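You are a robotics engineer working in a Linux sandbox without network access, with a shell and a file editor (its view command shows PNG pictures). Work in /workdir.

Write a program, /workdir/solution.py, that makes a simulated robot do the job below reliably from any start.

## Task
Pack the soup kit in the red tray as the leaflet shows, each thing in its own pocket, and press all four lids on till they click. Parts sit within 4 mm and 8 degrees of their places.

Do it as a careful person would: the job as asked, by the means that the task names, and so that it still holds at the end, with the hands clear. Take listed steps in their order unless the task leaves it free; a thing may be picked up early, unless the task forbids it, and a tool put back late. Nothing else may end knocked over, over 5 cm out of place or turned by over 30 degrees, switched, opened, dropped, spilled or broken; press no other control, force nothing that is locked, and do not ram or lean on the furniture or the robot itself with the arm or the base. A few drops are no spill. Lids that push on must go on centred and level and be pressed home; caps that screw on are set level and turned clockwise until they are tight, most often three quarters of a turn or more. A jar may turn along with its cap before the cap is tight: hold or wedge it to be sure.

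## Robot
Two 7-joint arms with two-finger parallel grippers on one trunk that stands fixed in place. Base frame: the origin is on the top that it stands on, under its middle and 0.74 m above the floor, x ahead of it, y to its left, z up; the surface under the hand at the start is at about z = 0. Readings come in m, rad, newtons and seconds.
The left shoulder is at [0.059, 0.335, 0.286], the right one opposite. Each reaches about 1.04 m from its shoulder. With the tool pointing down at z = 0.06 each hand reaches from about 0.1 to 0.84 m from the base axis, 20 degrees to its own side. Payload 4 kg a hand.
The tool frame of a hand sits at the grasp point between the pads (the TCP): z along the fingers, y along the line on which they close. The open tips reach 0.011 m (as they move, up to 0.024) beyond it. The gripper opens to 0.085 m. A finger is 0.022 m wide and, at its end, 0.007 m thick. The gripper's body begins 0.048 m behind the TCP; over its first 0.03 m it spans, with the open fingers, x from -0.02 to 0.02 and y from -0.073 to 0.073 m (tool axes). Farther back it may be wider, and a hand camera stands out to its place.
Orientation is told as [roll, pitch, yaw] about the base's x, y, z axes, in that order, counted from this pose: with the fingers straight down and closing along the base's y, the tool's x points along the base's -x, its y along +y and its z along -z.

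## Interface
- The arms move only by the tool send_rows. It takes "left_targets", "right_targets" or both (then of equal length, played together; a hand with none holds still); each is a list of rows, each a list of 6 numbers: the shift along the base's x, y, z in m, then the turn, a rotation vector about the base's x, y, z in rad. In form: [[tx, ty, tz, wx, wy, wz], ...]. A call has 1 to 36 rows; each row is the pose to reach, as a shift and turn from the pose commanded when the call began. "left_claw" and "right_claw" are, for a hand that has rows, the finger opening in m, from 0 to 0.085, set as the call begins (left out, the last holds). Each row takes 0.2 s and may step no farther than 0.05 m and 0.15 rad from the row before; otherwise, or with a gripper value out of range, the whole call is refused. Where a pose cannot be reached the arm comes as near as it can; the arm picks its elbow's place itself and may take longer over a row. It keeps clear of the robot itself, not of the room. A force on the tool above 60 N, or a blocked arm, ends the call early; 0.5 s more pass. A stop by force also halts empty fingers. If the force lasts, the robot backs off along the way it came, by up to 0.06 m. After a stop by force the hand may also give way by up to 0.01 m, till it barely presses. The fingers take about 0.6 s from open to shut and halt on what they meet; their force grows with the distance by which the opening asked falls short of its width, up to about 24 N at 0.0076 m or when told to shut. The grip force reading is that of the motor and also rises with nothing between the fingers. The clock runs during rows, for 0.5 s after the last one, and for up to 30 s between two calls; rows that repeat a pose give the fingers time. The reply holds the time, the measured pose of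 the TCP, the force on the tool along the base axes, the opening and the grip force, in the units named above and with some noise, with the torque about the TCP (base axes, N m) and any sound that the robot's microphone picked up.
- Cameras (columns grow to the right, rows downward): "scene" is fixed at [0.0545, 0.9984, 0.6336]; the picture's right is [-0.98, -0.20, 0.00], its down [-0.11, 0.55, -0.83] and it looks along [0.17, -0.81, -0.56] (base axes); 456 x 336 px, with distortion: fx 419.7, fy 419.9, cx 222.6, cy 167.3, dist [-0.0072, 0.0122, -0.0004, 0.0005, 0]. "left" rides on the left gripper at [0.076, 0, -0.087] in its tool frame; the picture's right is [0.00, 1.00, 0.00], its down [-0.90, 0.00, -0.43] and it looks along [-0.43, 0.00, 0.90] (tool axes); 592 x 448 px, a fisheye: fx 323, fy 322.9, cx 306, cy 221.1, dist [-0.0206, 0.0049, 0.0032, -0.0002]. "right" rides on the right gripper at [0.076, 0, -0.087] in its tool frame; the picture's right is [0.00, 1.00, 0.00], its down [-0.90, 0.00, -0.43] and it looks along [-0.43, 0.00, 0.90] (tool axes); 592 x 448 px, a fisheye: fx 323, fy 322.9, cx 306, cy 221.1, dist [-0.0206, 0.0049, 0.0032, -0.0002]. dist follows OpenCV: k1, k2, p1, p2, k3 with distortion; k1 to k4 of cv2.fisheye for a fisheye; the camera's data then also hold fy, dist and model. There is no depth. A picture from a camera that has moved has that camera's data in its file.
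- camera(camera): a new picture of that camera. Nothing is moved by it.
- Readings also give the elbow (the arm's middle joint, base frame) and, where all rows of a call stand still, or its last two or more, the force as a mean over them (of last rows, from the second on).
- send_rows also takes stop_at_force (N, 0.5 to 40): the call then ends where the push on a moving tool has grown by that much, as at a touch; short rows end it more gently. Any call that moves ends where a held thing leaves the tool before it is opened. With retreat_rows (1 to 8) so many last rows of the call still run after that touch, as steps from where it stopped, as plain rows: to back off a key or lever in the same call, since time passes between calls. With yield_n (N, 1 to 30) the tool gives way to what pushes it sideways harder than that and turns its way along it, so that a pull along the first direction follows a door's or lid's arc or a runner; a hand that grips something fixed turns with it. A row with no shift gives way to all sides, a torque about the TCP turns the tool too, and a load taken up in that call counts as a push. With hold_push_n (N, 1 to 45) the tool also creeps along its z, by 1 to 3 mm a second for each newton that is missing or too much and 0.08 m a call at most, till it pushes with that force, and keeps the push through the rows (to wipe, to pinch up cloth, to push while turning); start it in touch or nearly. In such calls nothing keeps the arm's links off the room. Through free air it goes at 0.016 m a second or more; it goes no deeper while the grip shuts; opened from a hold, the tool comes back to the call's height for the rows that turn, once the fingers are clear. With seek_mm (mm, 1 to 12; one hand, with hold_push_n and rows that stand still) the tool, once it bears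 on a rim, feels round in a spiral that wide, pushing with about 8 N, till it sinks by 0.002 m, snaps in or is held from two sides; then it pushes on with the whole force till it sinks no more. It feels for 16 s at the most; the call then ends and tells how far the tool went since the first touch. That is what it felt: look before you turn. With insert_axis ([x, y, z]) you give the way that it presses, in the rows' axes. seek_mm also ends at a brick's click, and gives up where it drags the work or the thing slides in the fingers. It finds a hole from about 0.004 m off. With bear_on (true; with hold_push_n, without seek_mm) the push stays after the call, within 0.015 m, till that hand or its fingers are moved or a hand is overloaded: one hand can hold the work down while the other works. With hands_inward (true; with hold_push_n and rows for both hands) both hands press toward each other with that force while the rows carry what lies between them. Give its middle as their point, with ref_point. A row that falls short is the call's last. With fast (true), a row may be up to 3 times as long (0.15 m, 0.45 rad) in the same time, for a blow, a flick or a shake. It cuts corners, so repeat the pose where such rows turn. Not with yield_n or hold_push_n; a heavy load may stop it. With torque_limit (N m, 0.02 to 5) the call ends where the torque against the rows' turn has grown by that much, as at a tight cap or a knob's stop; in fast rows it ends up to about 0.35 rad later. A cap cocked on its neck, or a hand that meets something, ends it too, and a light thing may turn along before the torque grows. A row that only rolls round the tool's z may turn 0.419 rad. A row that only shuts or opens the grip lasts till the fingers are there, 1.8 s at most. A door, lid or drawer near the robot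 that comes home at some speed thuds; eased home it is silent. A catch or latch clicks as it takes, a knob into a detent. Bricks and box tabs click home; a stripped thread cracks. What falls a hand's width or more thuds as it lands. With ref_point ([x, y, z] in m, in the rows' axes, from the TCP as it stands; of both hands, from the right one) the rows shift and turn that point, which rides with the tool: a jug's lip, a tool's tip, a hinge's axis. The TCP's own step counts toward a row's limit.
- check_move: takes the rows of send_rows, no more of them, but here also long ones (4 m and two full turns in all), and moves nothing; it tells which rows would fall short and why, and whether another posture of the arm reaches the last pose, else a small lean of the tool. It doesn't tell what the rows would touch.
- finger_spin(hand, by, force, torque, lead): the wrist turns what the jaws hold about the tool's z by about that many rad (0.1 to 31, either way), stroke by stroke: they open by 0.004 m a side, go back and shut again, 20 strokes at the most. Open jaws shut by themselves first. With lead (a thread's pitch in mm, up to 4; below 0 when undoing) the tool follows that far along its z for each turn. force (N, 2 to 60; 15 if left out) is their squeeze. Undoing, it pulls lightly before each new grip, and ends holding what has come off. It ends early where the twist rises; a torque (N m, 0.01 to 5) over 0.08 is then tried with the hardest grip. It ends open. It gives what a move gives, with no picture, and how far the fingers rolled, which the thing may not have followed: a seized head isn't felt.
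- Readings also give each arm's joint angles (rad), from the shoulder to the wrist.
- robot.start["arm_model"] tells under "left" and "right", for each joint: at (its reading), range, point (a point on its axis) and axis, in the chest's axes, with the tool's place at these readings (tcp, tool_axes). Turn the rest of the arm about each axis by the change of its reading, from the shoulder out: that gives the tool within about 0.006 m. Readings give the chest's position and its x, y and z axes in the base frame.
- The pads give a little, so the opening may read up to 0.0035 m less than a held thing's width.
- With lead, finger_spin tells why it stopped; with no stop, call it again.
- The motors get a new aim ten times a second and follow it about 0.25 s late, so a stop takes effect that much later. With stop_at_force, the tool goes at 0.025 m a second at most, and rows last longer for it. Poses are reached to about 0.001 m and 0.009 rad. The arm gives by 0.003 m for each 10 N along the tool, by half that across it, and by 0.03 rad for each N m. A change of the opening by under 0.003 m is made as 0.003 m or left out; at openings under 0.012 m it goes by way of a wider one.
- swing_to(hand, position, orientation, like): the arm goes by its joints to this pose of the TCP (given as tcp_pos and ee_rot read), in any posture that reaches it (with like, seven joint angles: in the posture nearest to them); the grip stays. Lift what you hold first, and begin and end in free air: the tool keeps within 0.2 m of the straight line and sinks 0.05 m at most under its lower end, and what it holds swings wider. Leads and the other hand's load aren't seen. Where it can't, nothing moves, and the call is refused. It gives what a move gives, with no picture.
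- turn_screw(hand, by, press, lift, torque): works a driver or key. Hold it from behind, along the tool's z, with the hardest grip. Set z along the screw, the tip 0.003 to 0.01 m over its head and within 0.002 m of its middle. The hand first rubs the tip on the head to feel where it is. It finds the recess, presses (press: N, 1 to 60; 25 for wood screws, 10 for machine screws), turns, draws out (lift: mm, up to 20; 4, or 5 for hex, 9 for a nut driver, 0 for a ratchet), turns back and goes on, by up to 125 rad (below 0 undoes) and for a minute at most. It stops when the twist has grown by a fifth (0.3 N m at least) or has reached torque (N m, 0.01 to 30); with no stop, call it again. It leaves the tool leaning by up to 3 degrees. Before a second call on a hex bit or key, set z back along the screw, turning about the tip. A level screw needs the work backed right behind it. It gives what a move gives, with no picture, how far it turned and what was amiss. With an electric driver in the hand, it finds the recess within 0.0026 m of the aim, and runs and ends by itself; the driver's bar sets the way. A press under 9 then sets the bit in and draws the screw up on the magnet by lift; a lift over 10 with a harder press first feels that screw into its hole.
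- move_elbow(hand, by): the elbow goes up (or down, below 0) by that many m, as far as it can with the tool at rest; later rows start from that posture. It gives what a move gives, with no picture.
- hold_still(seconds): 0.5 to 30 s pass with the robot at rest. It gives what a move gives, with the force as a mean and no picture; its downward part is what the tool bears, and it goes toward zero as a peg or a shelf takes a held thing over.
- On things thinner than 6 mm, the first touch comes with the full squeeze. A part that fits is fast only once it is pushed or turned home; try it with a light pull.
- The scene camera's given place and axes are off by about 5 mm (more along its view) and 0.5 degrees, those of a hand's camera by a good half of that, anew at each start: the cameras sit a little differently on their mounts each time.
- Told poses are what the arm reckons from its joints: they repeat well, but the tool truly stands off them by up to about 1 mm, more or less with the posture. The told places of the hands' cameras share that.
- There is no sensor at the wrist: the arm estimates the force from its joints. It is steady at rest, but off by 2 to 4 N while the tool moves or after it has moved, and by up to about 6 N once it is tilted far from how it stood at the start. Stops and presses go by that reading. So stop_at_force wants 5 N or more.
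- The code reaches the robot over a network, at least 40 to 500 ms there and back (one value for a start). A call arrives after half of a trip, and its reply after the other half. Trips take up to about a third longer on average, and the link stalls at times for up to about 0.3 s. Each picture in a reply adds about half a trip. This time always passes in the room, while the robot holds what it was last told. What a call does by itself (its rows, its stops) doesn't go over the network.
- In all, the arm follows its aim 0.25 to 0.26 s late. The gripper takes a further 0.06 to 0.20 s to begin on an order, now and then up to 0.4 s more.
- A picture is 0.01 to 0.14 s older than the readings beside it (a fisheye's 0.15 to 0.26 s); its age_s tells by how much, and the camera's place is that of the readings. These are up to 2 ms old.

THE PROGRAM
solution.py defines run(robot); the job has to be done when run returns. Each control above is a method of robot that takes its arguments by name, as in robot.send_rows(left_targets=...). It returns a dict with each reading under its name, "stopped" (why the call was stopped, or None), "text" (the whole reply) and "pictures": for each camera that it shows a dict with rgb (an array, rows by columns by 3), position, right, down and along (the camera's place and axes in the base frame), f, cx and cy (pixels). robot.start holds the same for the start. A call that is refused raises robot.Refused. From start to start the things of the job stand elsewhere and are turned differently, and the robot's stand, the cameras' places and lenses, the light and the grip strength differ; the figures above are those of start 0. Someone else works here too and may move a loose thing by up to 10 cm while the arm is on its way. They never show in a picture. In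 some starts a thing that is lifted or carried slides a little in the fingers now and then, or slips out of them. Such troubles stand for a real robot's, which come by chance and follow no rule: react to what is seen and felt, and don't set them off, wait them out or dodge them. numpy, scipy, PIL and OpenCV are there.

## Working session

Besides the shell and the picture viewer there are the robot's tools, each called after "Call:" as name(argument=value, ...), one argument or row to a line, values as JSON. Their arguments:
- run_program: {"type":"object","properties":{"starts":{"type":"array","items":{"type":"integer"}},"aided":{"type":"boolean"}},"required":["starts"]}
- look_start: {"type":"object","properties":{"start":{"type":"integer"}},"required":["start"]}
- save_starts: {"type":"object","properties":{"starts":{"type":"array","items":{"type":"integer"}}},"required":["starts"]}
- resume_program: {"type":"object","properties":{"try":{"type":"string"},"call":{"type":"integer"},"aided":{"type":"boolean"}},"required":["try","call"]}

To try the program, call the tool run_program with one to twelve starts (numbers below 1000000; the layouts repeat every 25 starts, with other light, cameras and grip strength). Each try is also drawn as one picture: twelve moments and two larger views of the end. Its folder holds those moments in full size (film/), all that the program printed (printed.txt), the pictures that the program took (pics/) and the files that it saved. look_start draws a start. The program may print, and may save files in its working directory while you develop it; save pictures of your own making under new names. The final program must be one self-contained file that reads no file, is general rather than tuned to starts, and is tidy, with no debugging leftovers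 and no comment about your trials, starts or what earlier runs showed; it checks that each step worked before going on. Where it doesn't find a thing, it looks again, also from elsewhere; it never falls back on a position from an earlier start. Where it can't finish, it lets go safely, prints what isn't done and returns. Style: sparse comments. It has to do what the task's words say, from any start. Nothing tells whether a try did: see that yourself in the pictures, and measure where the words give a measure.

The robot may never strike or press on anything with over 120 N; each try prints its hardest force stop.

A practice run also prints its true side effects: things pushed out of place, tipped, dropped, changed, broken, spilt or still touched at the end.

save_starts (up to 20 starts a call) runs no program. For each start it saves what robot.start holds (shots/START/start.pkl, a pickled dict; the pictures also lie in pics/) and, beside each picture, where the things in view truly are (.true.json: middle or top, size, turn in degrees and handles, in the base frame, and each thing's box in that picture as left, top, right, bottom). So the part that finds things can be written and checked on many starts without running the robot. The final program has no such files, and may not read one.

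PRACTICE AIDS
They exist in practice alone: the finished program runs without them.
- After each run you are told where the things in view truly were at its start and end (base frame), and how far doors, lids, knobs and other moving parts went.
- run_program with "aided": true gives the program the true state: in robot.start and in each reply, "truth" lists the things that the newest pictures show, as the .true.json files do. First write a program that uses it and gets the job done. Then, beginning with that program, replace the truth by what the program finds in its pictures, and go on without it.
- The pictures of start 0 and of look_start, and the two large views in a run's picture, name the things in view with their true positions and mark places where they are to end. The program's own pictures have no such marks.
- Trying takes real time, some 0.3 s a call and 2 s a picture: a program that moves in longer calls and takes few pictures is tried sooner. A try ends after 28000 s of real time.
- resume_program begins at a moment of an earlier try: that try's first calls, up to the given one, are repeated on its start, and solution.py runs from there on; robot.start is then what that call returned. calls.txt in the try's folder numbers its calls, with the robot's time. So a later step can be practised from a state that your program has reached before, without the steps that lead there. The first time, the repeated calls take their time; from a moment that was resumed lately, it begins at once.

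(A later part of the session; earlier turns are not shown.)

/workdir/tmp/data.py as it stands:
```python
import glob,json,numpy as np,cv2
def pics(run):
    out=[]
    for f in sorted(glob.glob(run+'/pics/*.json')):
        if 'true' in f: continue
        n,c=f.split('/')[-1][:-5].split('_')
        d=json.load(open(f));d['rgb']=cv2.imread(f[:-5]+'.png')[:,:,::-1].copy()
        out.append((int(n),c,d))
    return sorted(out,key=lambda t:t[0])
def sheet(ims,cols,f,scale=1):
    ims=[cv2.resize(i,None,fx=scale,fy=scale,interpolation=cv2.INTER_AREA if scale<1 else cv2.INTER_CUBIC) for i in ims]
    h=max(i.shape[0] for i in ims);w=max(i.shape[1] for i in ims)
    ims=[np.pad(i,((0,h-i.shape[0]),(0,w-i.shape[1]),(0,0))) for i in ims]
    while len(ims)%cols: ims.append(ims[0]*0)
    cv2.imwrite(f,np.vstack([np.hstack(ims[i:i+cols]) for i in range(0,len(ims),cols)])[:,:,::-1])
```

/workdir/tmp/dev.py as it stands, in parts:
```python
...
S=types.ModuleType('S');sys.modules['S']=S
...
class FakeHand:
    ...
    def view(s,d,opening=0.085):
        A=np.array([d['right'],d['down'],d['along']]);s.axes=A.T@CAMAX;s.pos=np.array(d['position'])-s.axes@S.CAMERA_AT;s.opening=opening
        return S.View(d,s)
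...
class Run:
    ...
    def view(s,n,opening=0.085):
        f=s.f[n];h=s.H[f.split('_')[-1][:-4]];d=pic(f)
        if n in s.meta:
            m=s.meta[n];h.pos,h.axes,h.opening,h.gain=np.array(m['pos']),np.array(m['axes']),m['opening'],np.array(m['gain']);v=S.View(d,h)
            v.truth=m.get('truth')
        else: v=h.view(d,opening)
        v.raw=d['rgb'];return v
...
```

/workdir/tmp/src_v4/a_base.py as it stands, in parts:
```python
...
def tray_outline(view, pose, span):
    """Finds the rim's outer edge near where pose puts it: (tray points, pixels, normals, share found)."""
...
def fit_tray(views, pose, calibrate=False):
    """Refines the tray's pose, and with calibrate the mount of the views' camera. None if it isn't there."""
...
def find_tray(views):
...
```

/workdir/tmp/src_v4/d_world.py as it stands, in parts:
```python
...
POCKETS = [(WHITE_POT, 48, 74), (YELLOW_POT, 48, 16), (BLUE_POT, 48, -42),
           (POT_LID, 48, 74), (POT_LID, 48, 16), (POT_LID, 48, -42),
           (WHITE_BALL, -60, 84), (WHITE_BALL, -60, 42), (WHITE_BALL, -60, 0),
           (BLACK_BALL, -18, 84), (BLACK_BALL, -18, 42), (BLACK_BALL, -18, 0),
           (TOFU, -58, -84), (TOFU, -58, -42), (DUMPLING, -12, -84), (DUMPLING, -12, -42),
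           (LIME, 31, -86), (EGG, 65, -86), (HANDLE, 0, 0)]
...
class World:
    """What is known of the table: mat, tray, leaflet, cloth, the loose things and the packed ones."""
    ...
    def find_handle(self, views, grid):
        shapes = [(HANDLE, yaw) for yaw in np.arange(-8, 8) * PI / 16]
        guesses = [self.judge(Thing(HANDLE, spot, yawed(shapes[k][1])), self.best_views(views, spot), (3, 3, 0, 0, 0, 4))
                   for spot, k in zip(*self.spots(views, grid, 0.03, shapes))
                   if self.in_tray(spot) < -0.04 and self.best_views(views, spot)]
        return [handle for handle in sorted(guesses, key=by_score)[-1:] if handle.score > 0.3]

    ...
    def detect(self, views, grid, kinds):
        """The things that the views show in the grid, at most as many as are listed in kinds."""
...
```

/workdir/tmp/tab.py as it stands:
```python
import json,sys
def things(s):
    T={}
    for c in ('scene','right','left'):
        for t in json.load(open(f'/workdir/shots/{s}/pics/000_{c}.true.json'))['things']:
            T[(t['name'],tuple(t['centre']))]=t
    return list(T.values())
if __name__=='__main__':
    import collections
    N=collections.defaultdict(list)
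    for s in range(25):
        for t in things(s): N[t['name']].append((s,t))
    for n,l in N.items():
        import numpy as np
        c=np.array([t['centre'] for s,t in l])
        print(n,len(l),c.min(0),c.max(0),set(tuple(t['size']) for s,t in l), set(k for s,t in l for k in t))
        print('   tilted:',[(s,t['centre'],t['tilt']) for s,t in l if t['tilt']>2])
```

Call:
run_program(
  starts=[100,101,102,105,106,107,108,110,112,114,117,118],
)

```text
start 100: the program ran to its end; ended at 1805 s after 948 calls; force stops 0; side effects: none; picture: runs/046_start100/film.png
truly, at the start (base frame, m): black soup ball middle [0.153, 0.45, 0.013], turned -70.0 degrees; black soup ball middle [0.159, 0.373, 0.013], turned 104.0 degrees; black soup ball middle [0.143, 0.319, 0.013], turned 178.0 degrees; white fish ball middle [0.311, 0.335, 0.023], turned -89.0 degrees; white fish ball middle [0.312, 0.408, 0.023], turned -78.0 degrees; white fish ball middle [0.31, 0.479, 0.023], turned -83.0 degrees; fried tofu piece middle [0.391, 0.331, 0.022], turned -115.0 degrees; fried tofu piece middle [0.524, 0.426, 0.018], turned 16.0 degrees; dumpling middle [0.452, 0.321, 0.024], turned 116.0 degrees; dumpling middle [0.397, 0.42, 0.024], turned 89.0 degrees; small lime middle [0.322, 0.546, 0.013], turned -177.0 degrees; braised quail egg middle [0.47, 0.497, 0.022], turned 121.0 degrees; white seasoning pot middle [0.157, 0.226, 0.013], turned 31.0 degrees; yellow seasoning pot middle [0.152, -0.018, 0.013], turned -40.0 degrees; blue seasoning pot middle [0.253, 0.19, 0.023], turned -120.0 degrees; pot lid middle [0.282, -0.042, 0.015], turned -69.0 degrees
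truly, at the end (base frame, m): black soup ball middle [0.365, 0.173, 0.026], turned -72.0 degrees; black soup ball middle [0.365, 0.214, 0.026], turned 101.0 degrees; black soup ball middle [0.364, 0.258, 0.026], turned 77.0 degrees; white fish ball middle [0.322, 0.257, 0.026], turned -133.0 degrees; white fish ball middle [0.322, 0.216, 0.026], turned 162.0 degrees; white fish ball middle [0.323, 0.172, 0.026], turned -53.0 degrees; fried tofu piece middle [0.327, 0.089, 0.025], turned -180.0 degrees; fried tofu piece middle [0.326, 0.131, 0.025], turned -91.0 degrees; dumpling middle [0.371, 0.089, 0.027], turned 132.0 degrees; dumpling middle [0.371, 0.13, 0.027], turned 60.0 degrees; small lime middle [0.415, 0.087, 0.026], turned 137.0 degrees; braised quail egg middle [0.449, 0.087, 0.025], turned -167.0 degrees; white seasoning pot middle [0.431, 0.247, 0.026], turned 0.0 degrees; yellow seasoning pot middle [0.431, 0.189, 0.026], turned -69.0 degrees; blue seasoning pot middle [0.432, 0.132, 0.026], turned -105.0 degrees; pot lid middle [0.431, 0.189, 0.037], turned -69.0 degrees
948 The kit is packed and all four lids have clicked.
calls 948 t 1804.8 cpu 118

start 101: the program ran to its end; ended at 2212 s after 1025 calls; force stops 0; side effects: none; picture: runs/046_start101/film.png
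truly, at the start (base frame, m): black soup ball middle [0.223, 0.283, 0.023], turned -129.0 degrees; black soup ball middle [0.147, 0.288, 0.013], turned -58.0 degrees; black soup ball middle [0.156, 0.461, 0.013], turned 84.0 degrees; white fish ball middle [0.311, 0.334, 0.023], turned -89.0 degrees; white fish ball middle [0.312, 0.407, 0.023], turned -78.0 degrees; white fish ball middle [0.31, 0.479, 0.023], turned -83.0 degrees; fried tofu piece middle [0.391, 0.331, 0.022], turned -115.0 degrees; fried tofu piece middle [0.455, 0.472, 0.022], turned -27.0 degrees; dumpling middle [0.48, 0.366, 0.024], turned -164.0 degrees; dumpling middle [0.458, 0.422, 0.024], turned 5.0 degrees; small lime middle [0.328, 0.566, 0.013], turned 56.0 degrees; braised quail egg middle [0.55, 0.453, 0.011], turned 51.0 degrees; white seasoning pot middle [0.24, 0.209, 0.023], turned -136.0 degrees; yellow seasoning pot middle [0.161, 0.104, 0.013], turned 84.0 degrees; blue seasoning pot middle [0.15, 0.383, 0.013], turned -151.0 degrees; pot lid middle [0.252, -0.064, 0.015], turned 73.0 degrees
truly, at the end (base frame, m): black soup ball middle [0.366, 0.253, 0.026], turned -51.0 degrees; black soup ball middle [0.366, 0.213, 0.026], turned 4.0 degrees; black soup ball middle [0.367, 0.17, 0.026], turned 115.0 degrees; white fish ball middle [0.323, 0.254, 0.026], turned -133.0 degrees; white fish ball middle [0.324, 0.213, 0.026], turned 159.0 degrees; white fish ball middle [0.323, 0.17, 0.026], turned -53.0 degrees; fried tofu piece middle [0.327, 0.087, 0.025], turned 179.0 degrees; fried tofu piece middle [0.326, 0.129, 0.025], turned 0.0 degrees; dumpling middle [0.372, 0.086, 0.027], turned -177.0 degrees; dumpling middle [0.372, 0.129, 0.027], turned -29.0 degrees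; small lime middle [0.415, 0.084, 0.026], turned 86.0 degrees; braised quail egg middle [0.449, 0.085, 0.024], turned -12.0 degrees; white seasoning pot middle [0.432, 0.244, 0.026], turned 179.0 degrees; yellow seasoning pot middle [0.432, 0.187, 0.026], turned 69.0 degrees; blue seasoning pot middle [0.432, 0.128, 0.026], turned -120.0 degrees; pot lid middle [0.432, 0.244, 0.037], turned 27.0 degrees
746 Trouble: stopped in row 9 (left hand): the held thing left the tool; the commanded pose is now the measured one
1025 The kit is packed and all four lids have clicked.
calls 1025 t 2212.3 cpu 149

start 102: the program ran to its end; ended at 2331 s after 1232 calls; force stops 0; side effects: none; picture: runs/046_start102/film.png
truly, at the start (base frame, m): black soup ball middle [0.241, 0.297, 0.023], turned -178.0 degrees; black soup ball middle [0.229, 0.407, 0.023], turned -93.0 degrees; black soup ball middle [0.229, 0.482, 0.023], turned -78.0 degrees; white fish ball middle [0.14, 0.251, 0.013], turned -62.0 degrees; white fish ball middle [0.312, 0.408, 0.023], turned -78.0 degrees; white fish ball middle [0.139, 0.367, 0.013], turned 59.0 degrees; fried tofu piece middle [0.42, 0.342, 0.022], turned -81.0 degrees; fried tofu piece middle [0.421, 0.458, 0.022], turned 1.0 degrees; dumpling middle [0.358, 0.358, 0.024], turned -28.0 degrees; dumpling middle [0.486, 0.427, 0.024], turned -129.0 degrees; small lime middle [0.368, 0.499, 0.023], turned -15.0 degrees; braised quail egg middle [0.487, 0.498, 0.022], turned -144.0 degrees; white seasoning pot middle [0.232, 0.17, 0.023], turned -90.0 degrees; yellow seasoning pot middle [0.179, 0.099, 0.018], turned 44.0 degrees; blue seasoning pot middle [0.138, 0.451, 0.013], turned 123.0 degrees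; pot lid middle [0.278, -0.056, 0.015], turned -152.0 degrees
truly, at the end (base frame, m): black soup ball middle [0.365, 0.256, 0.026], turned -101.0 degrees; black soup ball middle [0.364, 0.214, 0.026], turned -64.0 degrees; black soup ball middle [0.363, 0.171, 0.026], turned -136.0 degrees; white fish ball middle [0.324, 0.256, 0.026], turned -18.0 degrees; white fish ball middle [0.323, 0.214, 0.026], turned 163.0 degrees; white fish ball middle [0.323, 0.17, 0.026], turned 13.0 degrees; fried tofu piece middle [0.326, 0.087, 0.025], turned 0.0 degrees; fried tofu piece middle [0.326, 0.13, 0.025], turned 0.0 degrees; dumpling middle [0.372, 0.088, 0.027], turned -44.0 degrees; dumpling middle [0.371, 0.129, 0.027], turned -158.0 degrees; small lime middle [0.414, 0.086, 0.026], turned -30.0 degrees; braised quail egg middle [0.447, 0.085, 0.025], turned -73.0 degrees; white seasoning pot middle [0.432, 0.246, 0.026], turned -57.0 degrees; yellow seasoning pot middle [0.432, 0.187, 0.026], turned 75.0 degrees; blue seasoning pot middle [0.431, 0.129, 0.026], turned 136.0 degrees; pot lid middle [0.432, 0.246, 0.037], turned 119.0 degrees
102 Trouble: the white pot has moved
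186 Trouble: stopped in row 3 (right hand): the held thing left the tool; the commanded pose is now the measured one
1232 The kit is packed and all four lids have clicked.
calls 1232 t 2330.9 cpu 246

start 105: the program ran to its end; ended at 1878 s after 916 calls; force stops 0; side effects: none; picture: runs/046_start105/film.png
truly, at the start (base frame, m): black soup ball middle [0.277, 0.286, 0.023], turned 37.0 degrees; black soup ball middle [0.229, 0.307, 0.023], turned -93.0 degrees; black soup ball middle [0.153, 0.391, 0.013], turned -41.0 degrees; white fish ball middle [0.311, 0.234, 0.023], turned -89.0 degrees; white fish ball middle [0.144, 0.3, 0.013], turned -137.0 degrees; white fish ball middle [0.31, 0.379, 0.023], turned -83.0 degrees; fried tofu piece middle [0.371, 0.217, 0.022], turned -169.0 degrees; fried tofu piece middle [0.405, 0.305, 0.022], turned -46.0 degrees; dumpling middle [0.464, 0.264, 0.024], turned -167.0 degrees; dumpling middle [0.532, 0.447, 0.014], turned 146.0 degrees; small lime middle [0.39, 0.383, 0.023], turned -82.0 degrees; braised quail egg middle [0.506, 0.368, 0.022], turned -59.0 degrees; white seasoning pot middle [0.237, 0.107, 0.023], turned -174.0 degrees; yellow seasoning pot middle [0.217, -0.065, 0.023], turned -179.0 degrees; blue seasoning pot middle [0.16, 0.202, 0.013], turned 109.0 degrees; pot lid middle [0.076, -0.181, 0.005], turned -72.0 degrees
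truly, at the end (base frame, m): black soup ball middle [0.366, 0.157, 0.026], turned -22.0 degrees; black soup ball middle [0.365, 0.114, 0.026], turned -2.0 degrees; black soup ball middle [0.365, 0.073, 0.026], turned -74.0 degrees; white fish ball middle [0.324, 0.156, 0.026], turned -134.0 degrees; white fish ball middle [0.324, 0.074, 0.026], turned -155.0 degrees; white fish ball middle [0.324, 0.115, 0.026], turned -36.0 degrees; fried tofu piece middle [0.327, -0.012, 0.025], turned -179.0 degrees; fried tofu piece middle [0.327, 0.03, 0.025], turned -90.0 degrees; dumpling middle [0.371, -0.013, 0.027], turned -153.0 degrees; dumpling middle [0.371, 0.03, 0.027], turned -60.0 degrees; small lime middle [0.414, -0.014, 0.026], turned -98.0 degrees; braised quail egg middle [0.449, -0.013, 0.025], turned 30.0 degrees; white seasoning pot middle [0.431, 0.147, 0.026], turned -128.0 degrees; yellow seasoning pot middle [0.432, 0.089, 0.026], turned -149.0 degrees; blue seasoning pot middle [0.433, 0.03, 0.026], turned 64.0 degrees; pot lid middle [0.432, 0.089, 0.037], turned 152.0 degrees
916 The kit is packed and all four lids have clicked.
calls 916 t 1877.8 cpu 114

start 106: the program ran to its end; ended at 1763 s after 946 calls; force stops 0; side effects: none; picture: runs/046_start106/film.png
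truly, at the start (base frame, m): black soup ball middle [0.252, 0.386, 0.023], turned 146.0 degrees; black soup ball middle [0.152, 0.345, 0.013], turned 57.0 degrees; black soup ball middle [0.23, 0.482, 0.023], turned -78.0 degrees; white fish ball middle [0.311, 0.334, 0.023], turned -89.0 degrees; white fish ball middle [0.312, 0.407, 0.023], turned -78.0 degrees; white fish ball middle [0.31, 0.479, 0.023], turned -83.0 degrees; fried tofu piece middle [0.391, 0.331, 0.022], turned -115.0 degrees; fried tofu piece middle [0.418, 0.486, 0.022], turned -111.0 degrees; dumpling middle [0.473, 0.33, 0.024], turned -91.0 degrees; dumpling middle [0.419, 0.396, 0.024], turned 16.0 degrees; small lime middle [0.375, 0.54, 0.013], turned 75.0 degrees; braised quail egg middle [0.561, 0.527, 0.012], turned -168.0 degrees; white seasoning pot middle [0.167, 0.421, 0.013], turned -54.0 degrees; yellow seasoning pot middle [0.172, 0.165, 0.013], turned 88.0 degrees; blue seasoning pot middle [0.232, 0.322, 0.023], turned -106.0 degrees; pot lid middle [0.178, -0.025, 0.011], turned 116.0 degrees
truly, at the end (base frame, m): black soup ball middle [0.364, 0.256, 0.026], turned 176.0 degrees; black soup ball middle [0.363, 0.213, 0.026], turned 54.0 degrees; black soup ball middle [0.364, 0.172, 0.026], turned -46.0 degrees; white fish ball middle [0.321, 0.255, 0.026], turned -134.0 degrees; white fish ball middle [0.32, 0.215, 0.026], turned 161.0 degrees; white fish ball middle [0.321, 0.171, 0.026], turned -54.0 degrees; fried tofu piece middle [0.324, 0.087, 0.025], turned -180.0 degrees; fried tofu piece middle [0.324, 0.13, 0.025], turned -89.0 degrees; dumpling middle [0.369, 0.088, 0.027], turned -75.0 degrees; dumpling middle [0.369, 0.131, 0.027], turned -14.0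 degrees; small lime middle [0.412, 0.086, 0.026], turned 60.0 degrees; braised quail egg middle [0.446, 0.089, 0.025], turned -90.0 degrees; white seasoning pot middle [0.43, 0.247, 0.026], turned -66.0 degrees; yellow seasoning pot middle [0.429, 0.188, 0.026], turned 117.0 degrees; blue seasoning pot middle [0.43, 0.131, 0.026], turned -120.0 degrees; pot lid middle [0.429, 0.188, 0.037], turned 63.0 degrees
946 The kit is packed and all four lids have clicked.
calls 946 t 1763.3 cpu 121

start 107: the program ran to its end; ended at 1820 s after 964 calls; force stops 0; side effects: none; picture: runs/046_start107/film.png
truly, at the start (base frame, m): black soup ball middle [0.278, 0.422, 0.023], turned 177.0 degrees; black soup ball middle [0.155, 0.411, 0.013], turned 171.0 degrees; black soup ball middle [0.229, 0.482, 0.023], turned -78.0 degrees; white fish ball middle [0.311, 0.335, 0.023], turned -89.0 degrees; white fish ball middle [0.157, 0.336, 0.013], turned 140.0 degrees; white fish ball middle [0.145, 0.509, 0.013], turned -124.0 degrees; fried tofu piece middle [0.391, 0.331, 0.022], turned -115.0 degrees; fried tofu piece middle [0.391, 0.404, 0.022], turned -99.0 degrees; dumpling middle [0.485, 0.346, 0.024], turned -136.0 degrees; dumpling middle [0.469, 0.406, 0.024], turned -80.0 degrees; small lime middle [0.368, 0.457, 0.023], turned 163.0 degrees; braised quail egg middle [0.474, 0.583, 0.012], turned -22.0 degrees; white seasoning pot middle [0.156, 0.25, 0.013], turned 72.0 degrees; yellow seasoning pot middle [0.139, 0.152, 0.013], turned 43.0 degrees; blue seasoning pot middle [0.229, 0.172, 0.023], turned 43.0 degrees; pot lid middle [0.134, 0.014, 0.005], turned -100.0 degrees
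truly, at the end (base frame, m): black soup ball middle [0.366, 0.256, 0.026], turned -106.0 degrees; black soup ball middle [0.365, 0.215, 0.026], turned 153.0 degrees; black soup ball middle [0.366, 0.171, 0.026], turned -48.0 degrees; white fish ball middle [0.323, 0.257, 0.026], turned -134.0 degrees; white fish ball middle [0.325, 0.215, 0.026], turned 158.0 degrees; white fish ball middle [0.324, 0.173, 0.026], turned 88.0 degrees; fried tofu piece middle [0.327, 0.089, 0.025], turned -179.0 degrees; fried tofu piece middle [0.327, 0.13, 0.025], turned -90.0 degrees; dumpling middle [0.372, 0.088, 0.027], turned -61.0 degrees; dumpling middle [0.372, 0.13, 0.027], turned -110.0 degrees; small lime middle [0.415, 0.087, 0.026], turned 147.0 degrees; braised quail egg middle [0.449, 0.089, 0.025], turned 47.0 degrees; white seasoning pot middle [0.432, 0.247, 0.026], turned 29.0 degrees; yellow seasoning pot middle [0.432, 0.189, 0.026], turned 15.0 degrees; blue seasoning pot middle [0.432, 0.131, 0.026], turned 57.0 degrees; pot lid middle [0.432, 0.247, 0.037], turned -100.0 degrees
964 The kit is packed and all four lids have clicked.
calls 964 t 1819.9 cpu 121

start 108: the program ran to its end; ended at 3619 s after 1624 calls; force stops 0; side effects: none; picture: runs/046_start108/film.png
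truly, at the start (base frame, m): black soup ball middle [0.272, 0.235, 0.023], turned -153.0 degrees; black soup ball middle [0.229, 0.307, 0.023], turned -93.0 degrees; black soup ball middle [0.229, 0.382, 0.023], turned -78.0 degrees; white fish ball middle [0.138, 0.358, 0.013], turned 172.0 degrees; white fish ball middle [0.131, 0.259, 0.013], turned 133.0 degrees; white fish ball middle [0.31, 0.379, 0.023], turned -83.0 degrees; fried tofu piece middle [0.391, 0.231, 0.022], turned -115.0 degrees; fried tofu piece middle [0.412, 0.331, 0.022], turned -49.0 degrees; dumpling middle [0.472, 0.23, 0.024], turned -91.0 degrees; dumpling middle [0.537, 0.304, 0.015], turned 87.0 degrees; small lime middle [0.35, 0.299, 0.023], turned -62.0 degrees; braised quail egg middle [0.461, 0.353, 0.022], turned 76.0 degrees; white seasoning pot middle [0.221, 0.101, 0.023], turned -127.0 degrees; yellow seasoning pot middle [0.202, -0.009, 0.023], turned -33.0 degrees; blue seasoning pot middle [0.147, 0.166, 0.013], turned 68.0 degrees; pot lid middle [0.184, -0.1, 0.012], turned 139.0 degrees
truly, at the end (base frame, m): black soup ball middle [0.365, 0.155, 0.026], turned 145.0 degrees; black soup ball middle [0.364, 0.114, 0.026], turned -2.0 degrees; black soup ball middle [0.364, 0.072, 0.026], turned -61.0 degrees; white fish ball middle [0.323, 0.07, 0.026], turned 143.0 degrees; white fish ball middle [0.322, 0.155, 0.026], turned 71.0 degrees; white fish ball middle [0.321, 0.116, 0.026], turned 159.0 degrees; fried tofu piece middle [0.324, -0.013, 0.025], turned -180.0 degrees; fried tofu piece middle [0.325, 0.029, 0.025], turned -90.0 degrees; dumpling middle [0.37, -0.012, 0.027], turned -75.0 degrees; dumpling middle [0.537, 0.304, 0.015], turned 87.0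 degrees; small lime middle [0.35, 0.299, 0.023], turned -62.0 degrees; braised quail egg middle [0.461, 0.353, 0.022], turned 76.0 degrees; white seasoning pot middle [0.431, 0.146, 0.026], turned -156.0 degrees; yellow seasoning pot middle [0.431, 0.088, 0.026], turned -65.0 degrees; blue seasoning pot middle [0.431, 0.029, 0.026], turned 23.0 degrees; pot lid middle [0.431, 0.146, 0.037], turned 168.0 degrees
422 Trouble: there is no room for the white ball
895 Trouble: the dumpling is out of reach
961 Trouble: the dumpling is out of reach
1027 Trouble: the dumpling is out of reach
1093 Trouble: the dumpling is out of reach
1159 Trouble: the dumpling is out of reach
1225 Trouble: the dumpling is out of reach
1291 Trouble: the dumpling is out of reach
1357 Trouble: the dumpling is out of reach
1423 Trouble: the dumpling is out of reach
1489 Trouble: the dumpling is out of reach
1555 Trouble: the dumpling is out of reach
1621 Trouble: the dumpling is out of reach
1624 Not done: dumpling, lime, egg, tray lid
calls 1624 t 3618.7 cpu 330

start 110: the program ran to its end; ended at 2283 s after 1124 calls; force stops 0; side effects: none; picture: runs/046_start110/film.png
truly, at the start (base frame, m): black soup ball middle [0.168, 0.345, 0.013], turned 65.0 degrees; black soup ball middle [0.229, 0.407, 0.023], turned -93.0 degrees; black soup ball middle [0.229, 0.482, 0.023], turned -78.0 degrees; white fish ball middle [0.146, 0.449, 0.013], turned -43.0 degrees; white fish ball middle [0.312, 0.408, 0.023], turned -78.0 degrees; white fish ball middle [0.31, 0.479, 0.023], turned -83.0 degrees; fried tofu piece middle [0.394, 0.353, 0.022], turned 153.0 degrees; fried tofu piece middle [0.391, 0.404, 0.022], turned -99.0 degrees; dumpling middle [0.472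, 0.33, 0.024], turned -91.0 degrees; dumpling middle [0.506, 0.401, 0.024], turned -10.0 degrees; small lime middle [0.161, 0.512, 0.013], turned -29.0 degrees; braised quail egg middle [0.561, 0.509, 0.011], turned -34.0 degrees; white seasoning pot middle [0.168, 0.244, 0.013], turned 62.0 degrees; yellow seasoning pot middle [0.171, 0.07, 0.013], turned 41.0 degrees; blue seasoning pot middle [0.227, 0.315, 0.023], turned -177.0 degrees; pot lid middle [0.188, -0.007, 0.013], turned -64.0 degrees
truly, at the end (base frame, m): black soup ball middle [0.367, 0.259, 0.026], turned 135.0 degrees; black soup ball middle [0.366, 0.217, 0.026], turned -46.0 degrees; black soup ball middle [0.365, 0.175, 0.026], turned -137.0 degrees; white fish ball middle [0.325, 0.175, 0.026], turned 155.0 degrees; white fish ball middle [0.324, 0.258, 0.026], turned -89.0 degrees; white fish ball middle [0.326, 0.217, 0.026], turned 99.0 degrees; fried tofu piece middle [0.327, 0.088, 0.025], turned 180.0 degrees; fried tofu piece middle [0.327, 0.132, 0.025], turned -90.0 degrees; dumpling middle [0.372, 0.09, 0.027], turned -76.0 degrees; dumpling middle [0.374, 0.133, 0.027], turned 24.0 degrees; small lime middle [0.415, 0.088, 0.026], turned -60.0 degrees; braised quail egg middle [0.448, 0.09, 0.024], turned -130.0 degrees; white seasoning pot middle [0.432, 0.248, 0.026], turned 1.0 degrees; yellow seasoning pot middle [0.432, 0.189, 0.026], turned 73.0 degrees; blue seasoning pot middle [0.432, 0.132, 0.026], turned 165.0 degrees; pot lid middle [0.432, 0.189, 0.037], turned 55.0 degrees
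624 Trouble: the tray has moved
1124 The kit is packed and all four lids have clicked.
calls 1124 t 2283.0 cpu 165

start 112: the program ran to its end; ended at 2050 s after 978 calls; force stops 0; side effects: none; picture: runs/046_start112/film.png
truly, at the start (base frame, m): black soup ball middle [0.26, 0.339, 0.023], turned -116.0 degrees; black soup ball middle [0.229, 0.407, 0.023], turned -93.0 degrees; black soup ball middle [0.229, 0.482, 0.023], turned -78.0 degrees; white fish ball middle [0.156, 0.423, 0.013], turned 174.0 degrees; white fish ball middle [0.312, 0.408, 0.023], turned -78.0 degrees; white fish ball middle [0.31, 0.479, 0.023], turned -83.0 degrees; fried tofu piece middle [0.391, 0.331, 0.022], turned -115.0 degrees; fried tofu piece middle [0.391, 0.404, 0.022], turned -99.0 degrees; dumpling middle [0.472, 0.33, 0.024], turned -91.0 degrees; dumpling middle [0.449, 0.391, 0.024], turned 10.0 degrees; small lime middle [0.329, 0.535, 0.013], turned 30.0 degrees; braised quail egg middle [0.493, 0.459, 0.022], turned 40.0 degrees; white seasoning pot middle [0.147, 0.293, 0.013], turned -170.0 degrees; yellow seasoning pot middle [0.159, 0.114, 0.013], turned -108.0 degrees; blue seasoning pot middle [0.148, 0.183, 0.013], turned 24.0 degrees; pot lid middle [0.194, 0.029, 0.015], turned 128.0 degrees
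truly, at the end (base frame, m): black soup ball middle [0.364, 0.255, 0.026], turned -161.0 degrees; black soup ball middle [0.363, 0.213, 0.026], turned -65.0 degrees; black soup ball middle [0.363, 0.171, 0.026], turned -136.0 degrees; white fish ball middle [0.322, 0.171, 0.026], turned 172.0 degrees; white fish ball middle [0.323, 0.255, 0.026], turned -89.0 degrees; white fish ball middle [0.323, 0.214, 0.026], turned 97.0 degrees; fried tofu piece middle [0.326, 0.086, 0.025], turned -180.0 degrees; fried tofu piece middle [0.326, 0.13, 0.025], turned -90.0 degrees; dumpling middle [0.371, 0.086, 0.027], turned -75.0 degrees; dumpling middle [0.371, 0.129, 0.027], turned -20.0 degrees; small lime middle [0.414, 0.085, 0.026], turned 0.0 degrees; braised quail egg middle [0.446, 0.085, 0.025], turned 113.0 degrees; white seasoning pot middle [0.43, 0.245, 0.026], turned 159.0 degrees; yellow seasoning pot middle [0.431, 0.186, 0.026], turned -136.0 degrees; blue seasoning pot middle [0.431, 0.128, 0.026], turned 41.0 degrees; pot lid middle [0.43, 0.245, 0.037], turned -6.0 degrees
646 Trouble: the tofu has moved
978 The kit is packed and all four lids have clicked.
calls 978 t 2049.6 cpu 138

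start 114: the program did not end by itself; ended at 156 s after 87 calls; force stops 0; side effects: none; picture: runs/046_start114/film.png
truly, at the start (base frame, m): black soup ball middle [0.137, 0.28, 0.013], turned 105.0 degrees; black soup ball middle [0.229, 0.407, 0.023], turned -93.0 degrees; black soup ball middle [0.229, 0.482, 0.023], turned -78.0 degrees; white fish ball middle [0.311, 0.335, 0.023], turned -89.0 degrees; white fish ball middle [0.152, 0.445, 0.013], turned -135.0 degrees; white fish ball middle [0.156, 0.342, 0.013], turned -36.0 degrees; fried tofu piece middle [0.38, 0.339, 0.022], turned 159.0 degrees; fried tofu piece middle [0.391, 0.404, 0.022], turned -99.0 degrees; dumpling middle [0.472, 0.33, 0.024], turned -91.0 degrees; dumpling middle [0.507, 0.424, 0.024], turned 66.0 degrees; small lime middle [0.384, 0.461, 0.023], turned 123.0 degrees; braised quail egg middle [0.543, 0.519, 0.011], turned 76.0 degrees; white seasoning pot middle [0.227, 0.22, 0.023], turned 141.0 degrees; yellow seasoning pot middle [0.221, 0.074, 0.023], turned -74.0 degrees; blue seasoning pot middle [0.138, 0.188, 0.013], turned -91.0 degrees; pot lid middle [0.254, -0.115, 0.015], turned -96.0 degrees
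truly, at the end (base frame, m): black soup ball middle [0.137, 0.28, 0.013], turned 105.0 degrees; black soup ball middle [0.229, 0.407, 0.023], turned -93.0 degrees; black soup ball middle [0.229, 0.482, 0.023], turned -78.0 degrees; white fish ball middle [0.311, 0.335, 0.023], turned -89.0 degrees; white fish ball middle [0.152, 0.445, 0.013], turned -135.0 degrees; white fish ball middle [0.156, 0.342, 0.013], turned -36.0 degrees; fried tofu piece middle [0.38, 0.339, 0.022], turned 159.0 degrees; fried tofu piece middle [0.391, 0.404, 0.022], turned -99.0 degrees; dumpling middle [0.472, 0.33, 0.024], turned -91.0 degrees; dumpling middle [0.507, 0.424, 0.024], turned 66.0 degrees; small lime middle [0.384, 0.461, 0.023], turned 123.0 degrees; braised quail egg middle [0.543, 0.519, 0.011], turned 76.0 degrees; white seasoning pot middle [0.227, 0.22, 0.023], turned 141.0 degrees; yellow seasoning pot middle [0.221, 0.074, 0.023], turned -74.0 degrees; blue seasoning pot middle [0.138, 0.188, 0.013], turned -91.0 degrees; pot lid middle [0.254, -0.115, 0.015], turned -96.0 degrees

start 117: the program did not end by itself; ended at 178 s after 87 calls; force stops 0; side effects: none; picture: runs/046_start117/film.png
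truly, at the start (base frame, m): black soup ball middle [0.144, 0.274, 0.013], turned -67.0 degrees; black soup ball middle [0.229, 0.257, 0.023], turned -93.0 degrees; black soup ball middle [0.229, 0.332, 0.023], turned -78.0 degrees; white fish ball middle [0.311, 0.185, 0.023], turned -89.0 degrees; white fish ball middle [0.132, 0.113, 0.013], turned -132.0 degrees; white fish ball middle [0.149, 0.227, 0.013], turned 6.0 degrees; fried tofu piece middle [0.419, 0.194, 0.022], turned -130.0 degrees; fried tofu piece middle [0.448, 0.322, 0.022], turned -91.0 degrees; dumpling middle [0.472, 0.18, 0.024], turned -91.0 degrees; dumpling middle [0.493, 0.231, 0.024], turned -89.0 degrees; small lime middle [0.378, 0.32, 0.023], turned 15.0 degrees; braised quail egg middle [0.488, 0.366, 0.022], turned 172.0 degrees; white seasoning pot middle [0.232, 0.02, 0.023], turned -90.0 degrees; yellow seasoning pot middle [0.168, -0.109, 0.013], turned 75.0 degrees; blue seasoning pot middle [0.306, 0.263, 0.023], turned -62.0 degrees; pot lid middle [0.238, -0.066, 0.015], turned 164.0 degrees
truly, at the end (base frame, m): black soup ball middle [0.144, 0.274, 0.013], turned -67.0 degrees; black soup ball middle [0.229, 0.257, 0.023], turned -93.0 degrees; black soup ball middle [0.229, 0.332, 0.023], turned -78.0 degrees; white fish ball middle [0.311, 0.185, 0.023], turned -89.0 degrees; white fish ball middle [0.132, 0.113, 0.013], turned -132.0 degrees; white fish ball middle [0.149, 0.227, 0.013], turned 6.0 degrees; fried tofu piece middle [0.419, 0.194, 0.022], turned -130.0 degrees; fried tofu piece middle [0.448, 0.322, 0.022], turned -91.0 degrees; dumpling middle [0.472, 0.18, 0.024], turned -91.0 degrees; dumpling middle [0.493, 0.231, 0.024], turned -89.0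 degrees; small lime middle [0.378, 0.32, 0.023], turned 15.0 degrees; braised quail egg middle [0.488, 0.366, 0.022], turned 172.0 degrees; white seasoning pot middle [0.232, 0.02, 0.023], turned -90.0 degrees; yellow seasoning pot middle [0.168, -0.109, 0.013], turned 75.0 degrees; blue seasoning pot middle [0.306, 0.263, 0.023], turned -62.0 degrees; pot lid middle [0.238, -0.066, 0.015], turned 164.0 degrees

start 118: the program ran to its end; ended at 1776 s after 966 calls; force stops 0; side effects: none; picture: runs/046_start118/film.png
truly, at the start (base frame, m): black soup ball middle [0.174, 0.201, 0.013], turned 155.0 degrees; black soup ball middle [0.152, 0.377, 0.013], turned -109.0 degrees; black soup ball middle [0.229, 0.382, 0.023], turned -78.0 degrees; white fish ball middle [0.311, 0.235, 0.023], turned -89.0 degrees; white fish ball middle [0.142, 0.13, 0.013], turned 103.0 degrees; white fish ball middle [0.31, 0.379, 0.023], turned -83.0 degrees; fried tofu piece middle [0.391, 0.231, 0.022], turned -115.0 degrees; fried tofu piece middle [0.391, 0.304, 0.022], turned -99.0 degrees; dumpling middle [0.466, 0.253, 0.024], turned 29.0 degrees; dumpling middle [0.446, 0.454, 0.014], turned 179.0 degrees; small lime middle [0.314, 0.438, 0.013], turned 0.0 degrees; braised quail egg middle [0.497, 0.393, 0.022], turned -103.0 degrees; white seasoning pot middle [0.16, 0.071, 0.013], turned 29.0 degrees; yellow seasoning pot middle [0.161, -0.048, 0.013], turned -140.0 degrees; blue seasoning pot middle [0.299, 0.288, 0.023], turned 68.0 degrees; pot lid middle [0.219, -0.15, 0.015], turned -136.0 degrees
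truly, at the end (base frame, m): black soup ball middle [0.365, 0.158, 0.026], turned 95.0 degrees; black soup ball middle [0.366, 0.073, 0.026], turned -48.0 degrees; black soup ball middle [0.367, 0.116, 0.026], turned -63.0 degrees; white fish ball middle [0.324, 0.157, 0.026], turned -133.0 degrees; white fish ball middle [0.325, 0.116, 0.026], turned 118.0 degrees; white fish ball middle [0.323, 0.074, 0.026], turned -128.0 degrees; fried tofu piece middle [0.327, -0.01, 0.025], turned 180.0 degrees; fried tofu piece middle [0.328, 0.032, 0.025], turned -180.0 degrees; dumpling middle [0.372, -0.011, 0.027], turned 45.0 degrees; dumpling middle [0.371, 0.031, 0.027], turned -90.0 degrees; small lime middle [0.415, -0.013, 0.026], turned -45.0 degrees; braised quail egg middle [0.45, -0.012, 0.025], turned -17.0 degrees; white seasoning pot middle [0.432, 0.148, 0.026], turned 14.0 degrees; yellow seasoning pot middle [0.431, 0.089, 0.026], turned -170.0 degrees; blue seasoning pot middle [0.433, 0.032, 0.026], turned 52.0 degrees; pot lid middle [0.431, 0.089, 0.037], turned -91.0 degrees
966 The kit is packed and all four lids have clicked.
calls 966 t 1776.4 cpu 121
```

```bash
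cd /workdir; ls -la runs/046_start114 runs/046_start117; cat runs/046_start114/printed.txt runs/046_start117/printed.txt; cat runs/046_start114/log.txt runs/046_start117/log.txt | cut -c1-200; tail -3 runs/046_start114/calls.txt; grep -h "ROUTE\|cpu" runs/046_*/log.txt | cut -c1-220 | head -40; cat runs/046_*/texts.txt | grep -v "held thing\|as much as was asked" | cut -c1-250 | head -20
```

```text
runs/046_start114:
total 1336
drwxr-xr-x   4 agent agent    4096 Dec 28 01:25 .
drwxr-xr-x 105 agent agent    4096 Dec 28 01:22 ..
-rw-r--r--   1 agent agent    1649 Jan  1  1970 calls.txt
drwxr-xr-x   2 agent agent    4096 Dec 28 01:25 film
-rw-r--r--   1 agent agent 1252691 Jan  1  1970 film.png
-rw-r--r--   1 agent agent     255 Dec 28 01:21 log.txt
drwxr-xr-x   2 agent agent    4096 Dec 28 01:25 pics
-rw-r--r--   1 agent agent       0 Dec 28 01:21 printed.txt
-rw-r--r--   1 agent agent   72135 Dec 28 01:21 solution.py
-rw-r--r--   1 agent agent       0 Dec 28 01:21 texts.txt
-rw-r--r--   1 agent agent   12377 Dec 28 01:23 views.jsonl

runs/046_start117:
total 1200
drwxr-xr-x   4 agent agent    4096 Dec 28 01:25 .
drwxr-xr-x 105 agent agent    4096 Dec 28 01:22 ..
-rw-r--r--   1 agent agent    1658 Jan  1  1970 calls.txt
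drwxr-xr-x   2 agent agent    4096 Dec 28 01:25 film
-rw-r--r--   1 agent agent 1113486 Jan  1  1970 film.png
-rw-r--r--   1 agent agent     258 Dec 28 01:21 log.txt
drwxr-xr-x   2 agent agent    4096 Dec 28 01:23 pics
-rw-r--r--   1 agent agent       0 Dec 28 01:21 printed.txt
-rw-r--r--   1 agent agent   72135 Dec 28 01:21 solution.py
-rw-r--r--   1 agent agent       0 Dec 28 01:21 texts.txt
-rw-r--r--   1 agent agent   12375 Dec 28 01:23 views.jsonl
   0    0.0  recover
   0    0.0  survey [0. 0. 0.]
   1    1.6   grip 85.0 -> at [428.3 626.  277.3] ax(yaw 0 slant 0) F [0.1 0.1 0. ] open 85.2/0.0N 
   2    3.2   grip 85.0 -> at [373.4  47.9 229.5] ax(yaw 0 slant 0) F [-0.2  0.2  0.1] open 85.2/0.0N 
   0    0.0  recover
   0    0.0  survey [0. 0. 0.]
   1    1.7   grip 85.0 -> at [382.2 255.5 332.6] ax(yaw 0 slant 0) F [ 0.1  0.  -0.2] open 85.3/0.1N 
   2    3.6   grip 85.0 -> at [366.9 -82.5 344.5] ax(yaw 0 slant 0) F [ 0.1 -0.1  0.1] open 85.3/0.0N 
85 155.2 s swing_to
86 156.0 s send_rows
87 156.1 s camera
 481  903.0   plan [<right off [ 0.  0. 19.] pitch 24>, [[152.  318.9  30.4], ax(yaw 180 slant 24)], False] cpu 3.1
 865 1651.7   plan [<left off [ 0.  0. 19.] pitch 0>, [[469.6 497.8  40.5], ax(yaw -75 slant 0)], True] cpu 2.4
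 869 1661.2   plan [<left off [ 0.  0. 19.] pitch 0>, [[469.6 497.8  40.5], ax(yaw -75 slant 0)], True] cpu 2.0
 152  319.1   plan [<right off [ 0.  0. 20.] pitch 24>, [[157.7 379.5  31.3], ax(yaw 165 slant 24)], False] cpu 3.0
 247  540.4   plan [<left off [ 0.   0.  22.2] pitch 12>, [[113.3  -7.1  26.2], ax(yaw 180 slant 12)], False] cpu 3.8
 254  563.2   plan [<left off [-3.   0.  22.2] pitch 12>, [[114.1  -7.2  25.6], ax(yaw 180 slant 12)], False] cpu 2.7
 938 2049.2   plan [<left off [ 0.  0. 19.] pitch 0>, [[549.6 454.2  30.5], ax(yaw -75 slant 0)], True] cpu 2.2
 942 2058.9   plan [<left off [ 0.  0. 19.] pitch 0>, [[549.2 453.6  30.5], ax(yaw -120 slant 0)], True] cpu 2.1
 356  740.8   plan [<right off [ 0.  0. 20.] pitch 24>, [[143.6 444.3  31.3], ax(yaw 135 slant 24)], False] cpu 3.4
 580 1144.5   plan [<left off [ 0.   0.  22.2] pitch 12>, [[ 107.4 -223.4   26.2], ax(yaw -120 slant 12)], False] cpu 2.6
 736 1459.9   plan [<right off [-3.  0. 19.] pitch 24>, [[149.7 367.1  29.1], ax(yaw 180 slant 24)], False] cpu 4.3
 745 1486.3   plan [<right off [-3.  0. 19.] pitch 24>, [[149.5 366.6  29.1], ax(yaw 180 slant 24)], False] cpu 2.3
  94  232.0   locate <white pot [237.1 107.9  23. ] tilt 0 yaw 0 s0.85> cpu 2.4
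 317  680.0   plan [<right off [-6.  0. 19.] pitch 0>, [[317.5 234.7  42. ], ax(yaw 180 slant 0)], True] cpu 2.9
  87  168.3   plan [<right off [ 3.  0. 20.] pitch 24>, [[171.7 416.9  32.5], ax(yaw 150 slant 24)], False] cpu 2.5
 230  452.9   locate <pot lid [206.5  83.9  14.5] tilt 0 yaw 0 s0.65> cpu 2.6
 569 1083.8   plan [<right off [ 0.  0. 19.] pitch 24>, [[159.7 344.8  30.4], ax(yaw 180 slant 24)], False] cpu 2.1
 868 1618.6   plan [<left off [ 0.  0. 19.] pitch 0>, [[559.9 527.4  30.5], ax(yaw -75 slant 0)], True] cpu 2.3
 873 1629.5   plan [<left off [ 0.  0. 19.] pitch 0>, [[559.9 526.6  30.5], ax(yaw -75 slant 0)], True] cpu 2.1
 434  876.4   plan [<right off [ 0.  0. 19.] pitch 34>, [[150.9 500.2  28.8], ax(yaw 120 slant 34)], False] cpu 5.4
 440  894.7   plan [<right off [ 0.  0. 19.] pitch 34>, [[148.2 498.8  28.8], ax(yaw -75 slant 34)], False] cpu 2.4
 368  782.8   plan [<right off [ 0.  0. 19.] pitch 24>, [[136.9 257.2  30.4], ax(yaw 165 slant 24)], False] cpu 2.6
 597 1289.3   plan [<right off [-3.  0. 19.] pitch 24>, [[146.8 358.5  29.1], ax(yaw 180 slant 24)], False] cpu 5.0
 605 1316.3   plan [<right off [-3.  0. 19.] pitch 24>, [[147.1 358.6  29.1], ax(yaw 180 slant 24)], False] cpu 2.8
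 345  696.5   plan [<left off [ 3.   0.  20.7] pitch 12>, [[ 125.1 -235.1   25.4], ax(yaw -120 slant 12)], False] cpu 3.4
 410  845.1   plan [<left off [ 6.  0. 19.] pitch 0>, [[385.2 477.   43. ], ax(yaw -30 slant 0)], True] cpu 2.1
 483  984.5   plan [<right off [ 0.  0. 19.] pitch 24>, [[152.8 444.3  30.4], ax(yaw 135 slant 24)], False] cpu 2.5
 987 2005.3   plan [<right off [ 0.  0. 19.] pitch 24>, [[163.4 505.4  30.4], ax(yaw 105 slant 24)], False] cpu 3.5
1048 2145.4   plan [<left off [ 0.  0. 19.] pitch 0>, [[561.2 510.6  30.5], ax(yaw -75 slant 0)], True] cpu 2.5
1053 2156.9   plan [<left off [ 0.  0. 19.] pitch 0>, [[561.4 510.3  30.5], ax(yaw -90 slant 0)], True] cpu 2.1
  87  169.2   plan [<right off [ 0.  0. 20.] pitch 24>, [[153.1 287.5  31.3], ax(yaw 135 slant 24)], False] cpu 3.7
 421  904.2   plan [<right off [ 0.  0. 19.] pitch 24>, [[162.6 418.2  30.4], ax(yaw 150 slant 24)], False] cpu 2.9
 886 1869.3   plan [<left off [ 0.  0. 19.] pitch 0>, [[492.3 457.8  40.5], ax(yaw -75 slant 0)], True] cpu 2.7
 876 1622.0   plan [<left off [ 0.  0. 19.] pitch 0>, [[497.6 394.8  40.5], ax(yaw 90 slant 0)], True] cpu 2.5
 880 1631.8   plan [<left off [ 0.  0. 19.] pitch 0>, [[497.8 394.5  40.5], ax(yaw 90 slant 0)], True] cpu 2.2
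248 send_rows ['heard: snap']
288 send_rows ['heard: snap']
322 send_rows ['heard: snap']
943 send_rows ['heard: snap']
245 send_rows ['heard: snap']
304 send_rows ['heard: snap']
343 send_rows ['heard: snap']
1020 send_rows ['heard: snap']
514 send_rows ['heard: snap']
578 send_rows ['heard: snap']
629 send_rows ['heard: snap']
1227 send_rows ['heard: snap']
223 send_rows ['heard: snap']
261 send_rows ['heard: snap']
315 send_rows ['heard: snap']
911 send_rows ['heard: snap']
254 send_rows ['heard: snap']
319 send_rows ['heard: snap']
369 send_rows ['heard: snap']
941 send_rows ['heard: snap']
```

```bash
cat /sys/fs/cgroup/memory.events /sys/fs/cgroup/memory.max /sys/fs/cgroup/memory.peak 2>&1; dmesg 2>&1 | tail -5; free -m; cd /workdir/tmp && cat > mem.py <<'E'
from dev import *
import resource,time
rss=lambda s:print(s,resource.getrusage(0).ru_maxrss//1024,'MB',round(time.process_time(),1))
rss('import')
R=Run('/workdir/runs/'+sys.argv[1])
V=[R.view(n) for n in R.meta if n<=87]
for v in V: del v.raw
rss('views %d'%len(V))
t=S.find_tray(V[:8]);rss('find_tray')
t=S.fit_tray(V[1:],t);rss('fit_tray')
w=S.World(V,t,set());rss('world')
w.loose=w.find_handle(V,S.AREA);rss('handle')
w.loose+=w.detect(V,S.AREA,[p[0] for p in S.POCKETS[:-1]]);rss('detect %d'%len(w.loose))
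E
python3 mem.py 046_start114; python3 mem.py 046_start117
```

```text
cat: /sys/fs/cgroup/memory.events: No such file or directory
cat: /sys/fs/cgroup/memory.max: No such file or directory
cat: /sys/fs/cgroup/memory.peak: No such file or directory
bash: line 225: dmesg: command not found
               total        used        free      shared  buff/cache   available
Mem:            3984         376        3416          13         428        3608
Swap:              0           0           0
import 97 MB 0.8
views 28 266 MB 2.1
find_tray 287 MB 2.4
fit_tray 287 MB 2.6
import 98 MB 0.6
views 28 268 MB 1.7
find_tray 289 MB 1.9
fit_tray 289 MB 2.2
world 593 MB 11.5
handle 593 MB 14.1
detect 19 593 MB 49.7Traceback (most recent call last):
  File "/workdir/tmp/mem.py", line 11, in <module>
    w=S.World(V,t,set());rss('world')
  File "/workdir/tmp/_S.py", line 619, in __init__
    self.set_tray(tray)
    ~~~~~~~~~~~~~^^^^^^
  File "/workdir/tmp/_S.py", line 631, in set_tray
    self.seats = [Thing(kind, placed(np.array([x / 1000, y / 1000, FLOOR + SEAT_HEIGHT.get(kind, kind.half[2])]), pose),
                              ~~~~~~^^^^^^^^^^^^^^^^^^^^^^^^^^^^^^^^^^^^^^^^^^^^^^^^^^^^^^^^^^^^^^^^^^^^^^^^^^^^^^^^^^^
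  File "/workdir/tmp/_S.py", line 232, in placed
    return local @ yawed(pose[2]).T + [pose[0], pose[1], 0.0]
                         ~~~~^^^
TypeError: 'NoneType' object is not subscriptable
```

```bash
cd /workdir/tmp && cat > t3.py <<'E'
from dev import *
R=Run('/workdir/runs/'+sys.argv[1])
V=[R.view(n) for n in R.meta if n<=87]
print({h:R.H[h].mount*1000 for h in R.H}, len(R.f), len(R.meta), len(glob.glob(R.run+'/pics/*.png')))
t=S.find_tray(V[:8]);print(t)
for a in (V[1:],V[8:16],V[16:24]): print(S.fit_tray(a,t))
print([round(S.tray_outline(v,t,22)[3],2) for v in V])
E
python3 t3.py 046_start114; python3 t3.py 046_start117; ls ../runs/046_start114/pics | grep png | tr '\n' ' '
```

```text
{'left': array([  -0.  ,    1.51,    0.38,    1.7 ,    2.6 ,   -2.71, -108.3 ]), 'right': array([0., 0., 0., 0., 0., 0., 0.])} 28 28 31
[0.39 0.17 0.  ]
None
None
[ 0.38  0.17 -0.  ]
[np.float64(0.15), np.float64(0.0), np.float64(0.0), np.float64(0.85), np.float64(1.0), np.float64(0.6), np.float64(0.0), np.float64(0.0), np.float64(0.93), np.float64(0.98), np.float64(1.0), np.float64(1.0), np.float64(0.93), np.float64(0.95), np.float64(1.0), np.float64(1.0), np.float64(1.0), np.float64(1.0), np.float64(0.94), np.float64(1.0), np.float64(1.0), np.float64(1.0), np.float64(0.95), np.float64(0.98), np.float64(1.0), np.float64(0.0), np.float64(0.0), np.float64(0.32)]
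{'left': array([ 1.53,  2.8 ,  2.55,  5.22,  5.52,  2.62, -4.81]), 'right': array([0., 0., 0., 0., 0., 0., 0.])} 28 28 31
[0.39 0.02 0.  ]
[0.38 0.02 0.  ]
None
[0.38 0.02 0.  ]
[np.float64(0.0), np.float64(0.42), np.float64(0.52), np.float64(0.65), np.float64(0.68), np.float64(0.8), np.float64(0.3), np.float64(0.0), np.float64(0.91), np.float64(0.98), np.float64(1.0), np.float64(1.0), np.float64(0.97), np.float64(0.93), np.float64(1.0), np.float64(0.96), np.float64(1.0), np.float64(1.0), np.float64(0.96), np.float64(1.0), np.float64(1.0), np.float64(0.94), np.float64(0.93), np.float64(0.91), np.float64(0.0), np.float64(0.0), np.float64(0.0), np.float64(0.0)]
000_left.png 000_right.png 000_scene.png 006_left.png 010_right.png 013_right.png 017_right.png 021_right.png 024_right.png 028_right.png 031_right.png 035_right.png 038_right.png 042_right.png 045_right.png 049_right.png 052_right.png 056_right.png 059_right.png 064_left.png 068_left.png 072_left.png 075_left.png 079_left.png 082_left.png 086_left.png 089_left.png 093_left.png 096_left.png 100_left.png 103_left.png 
```

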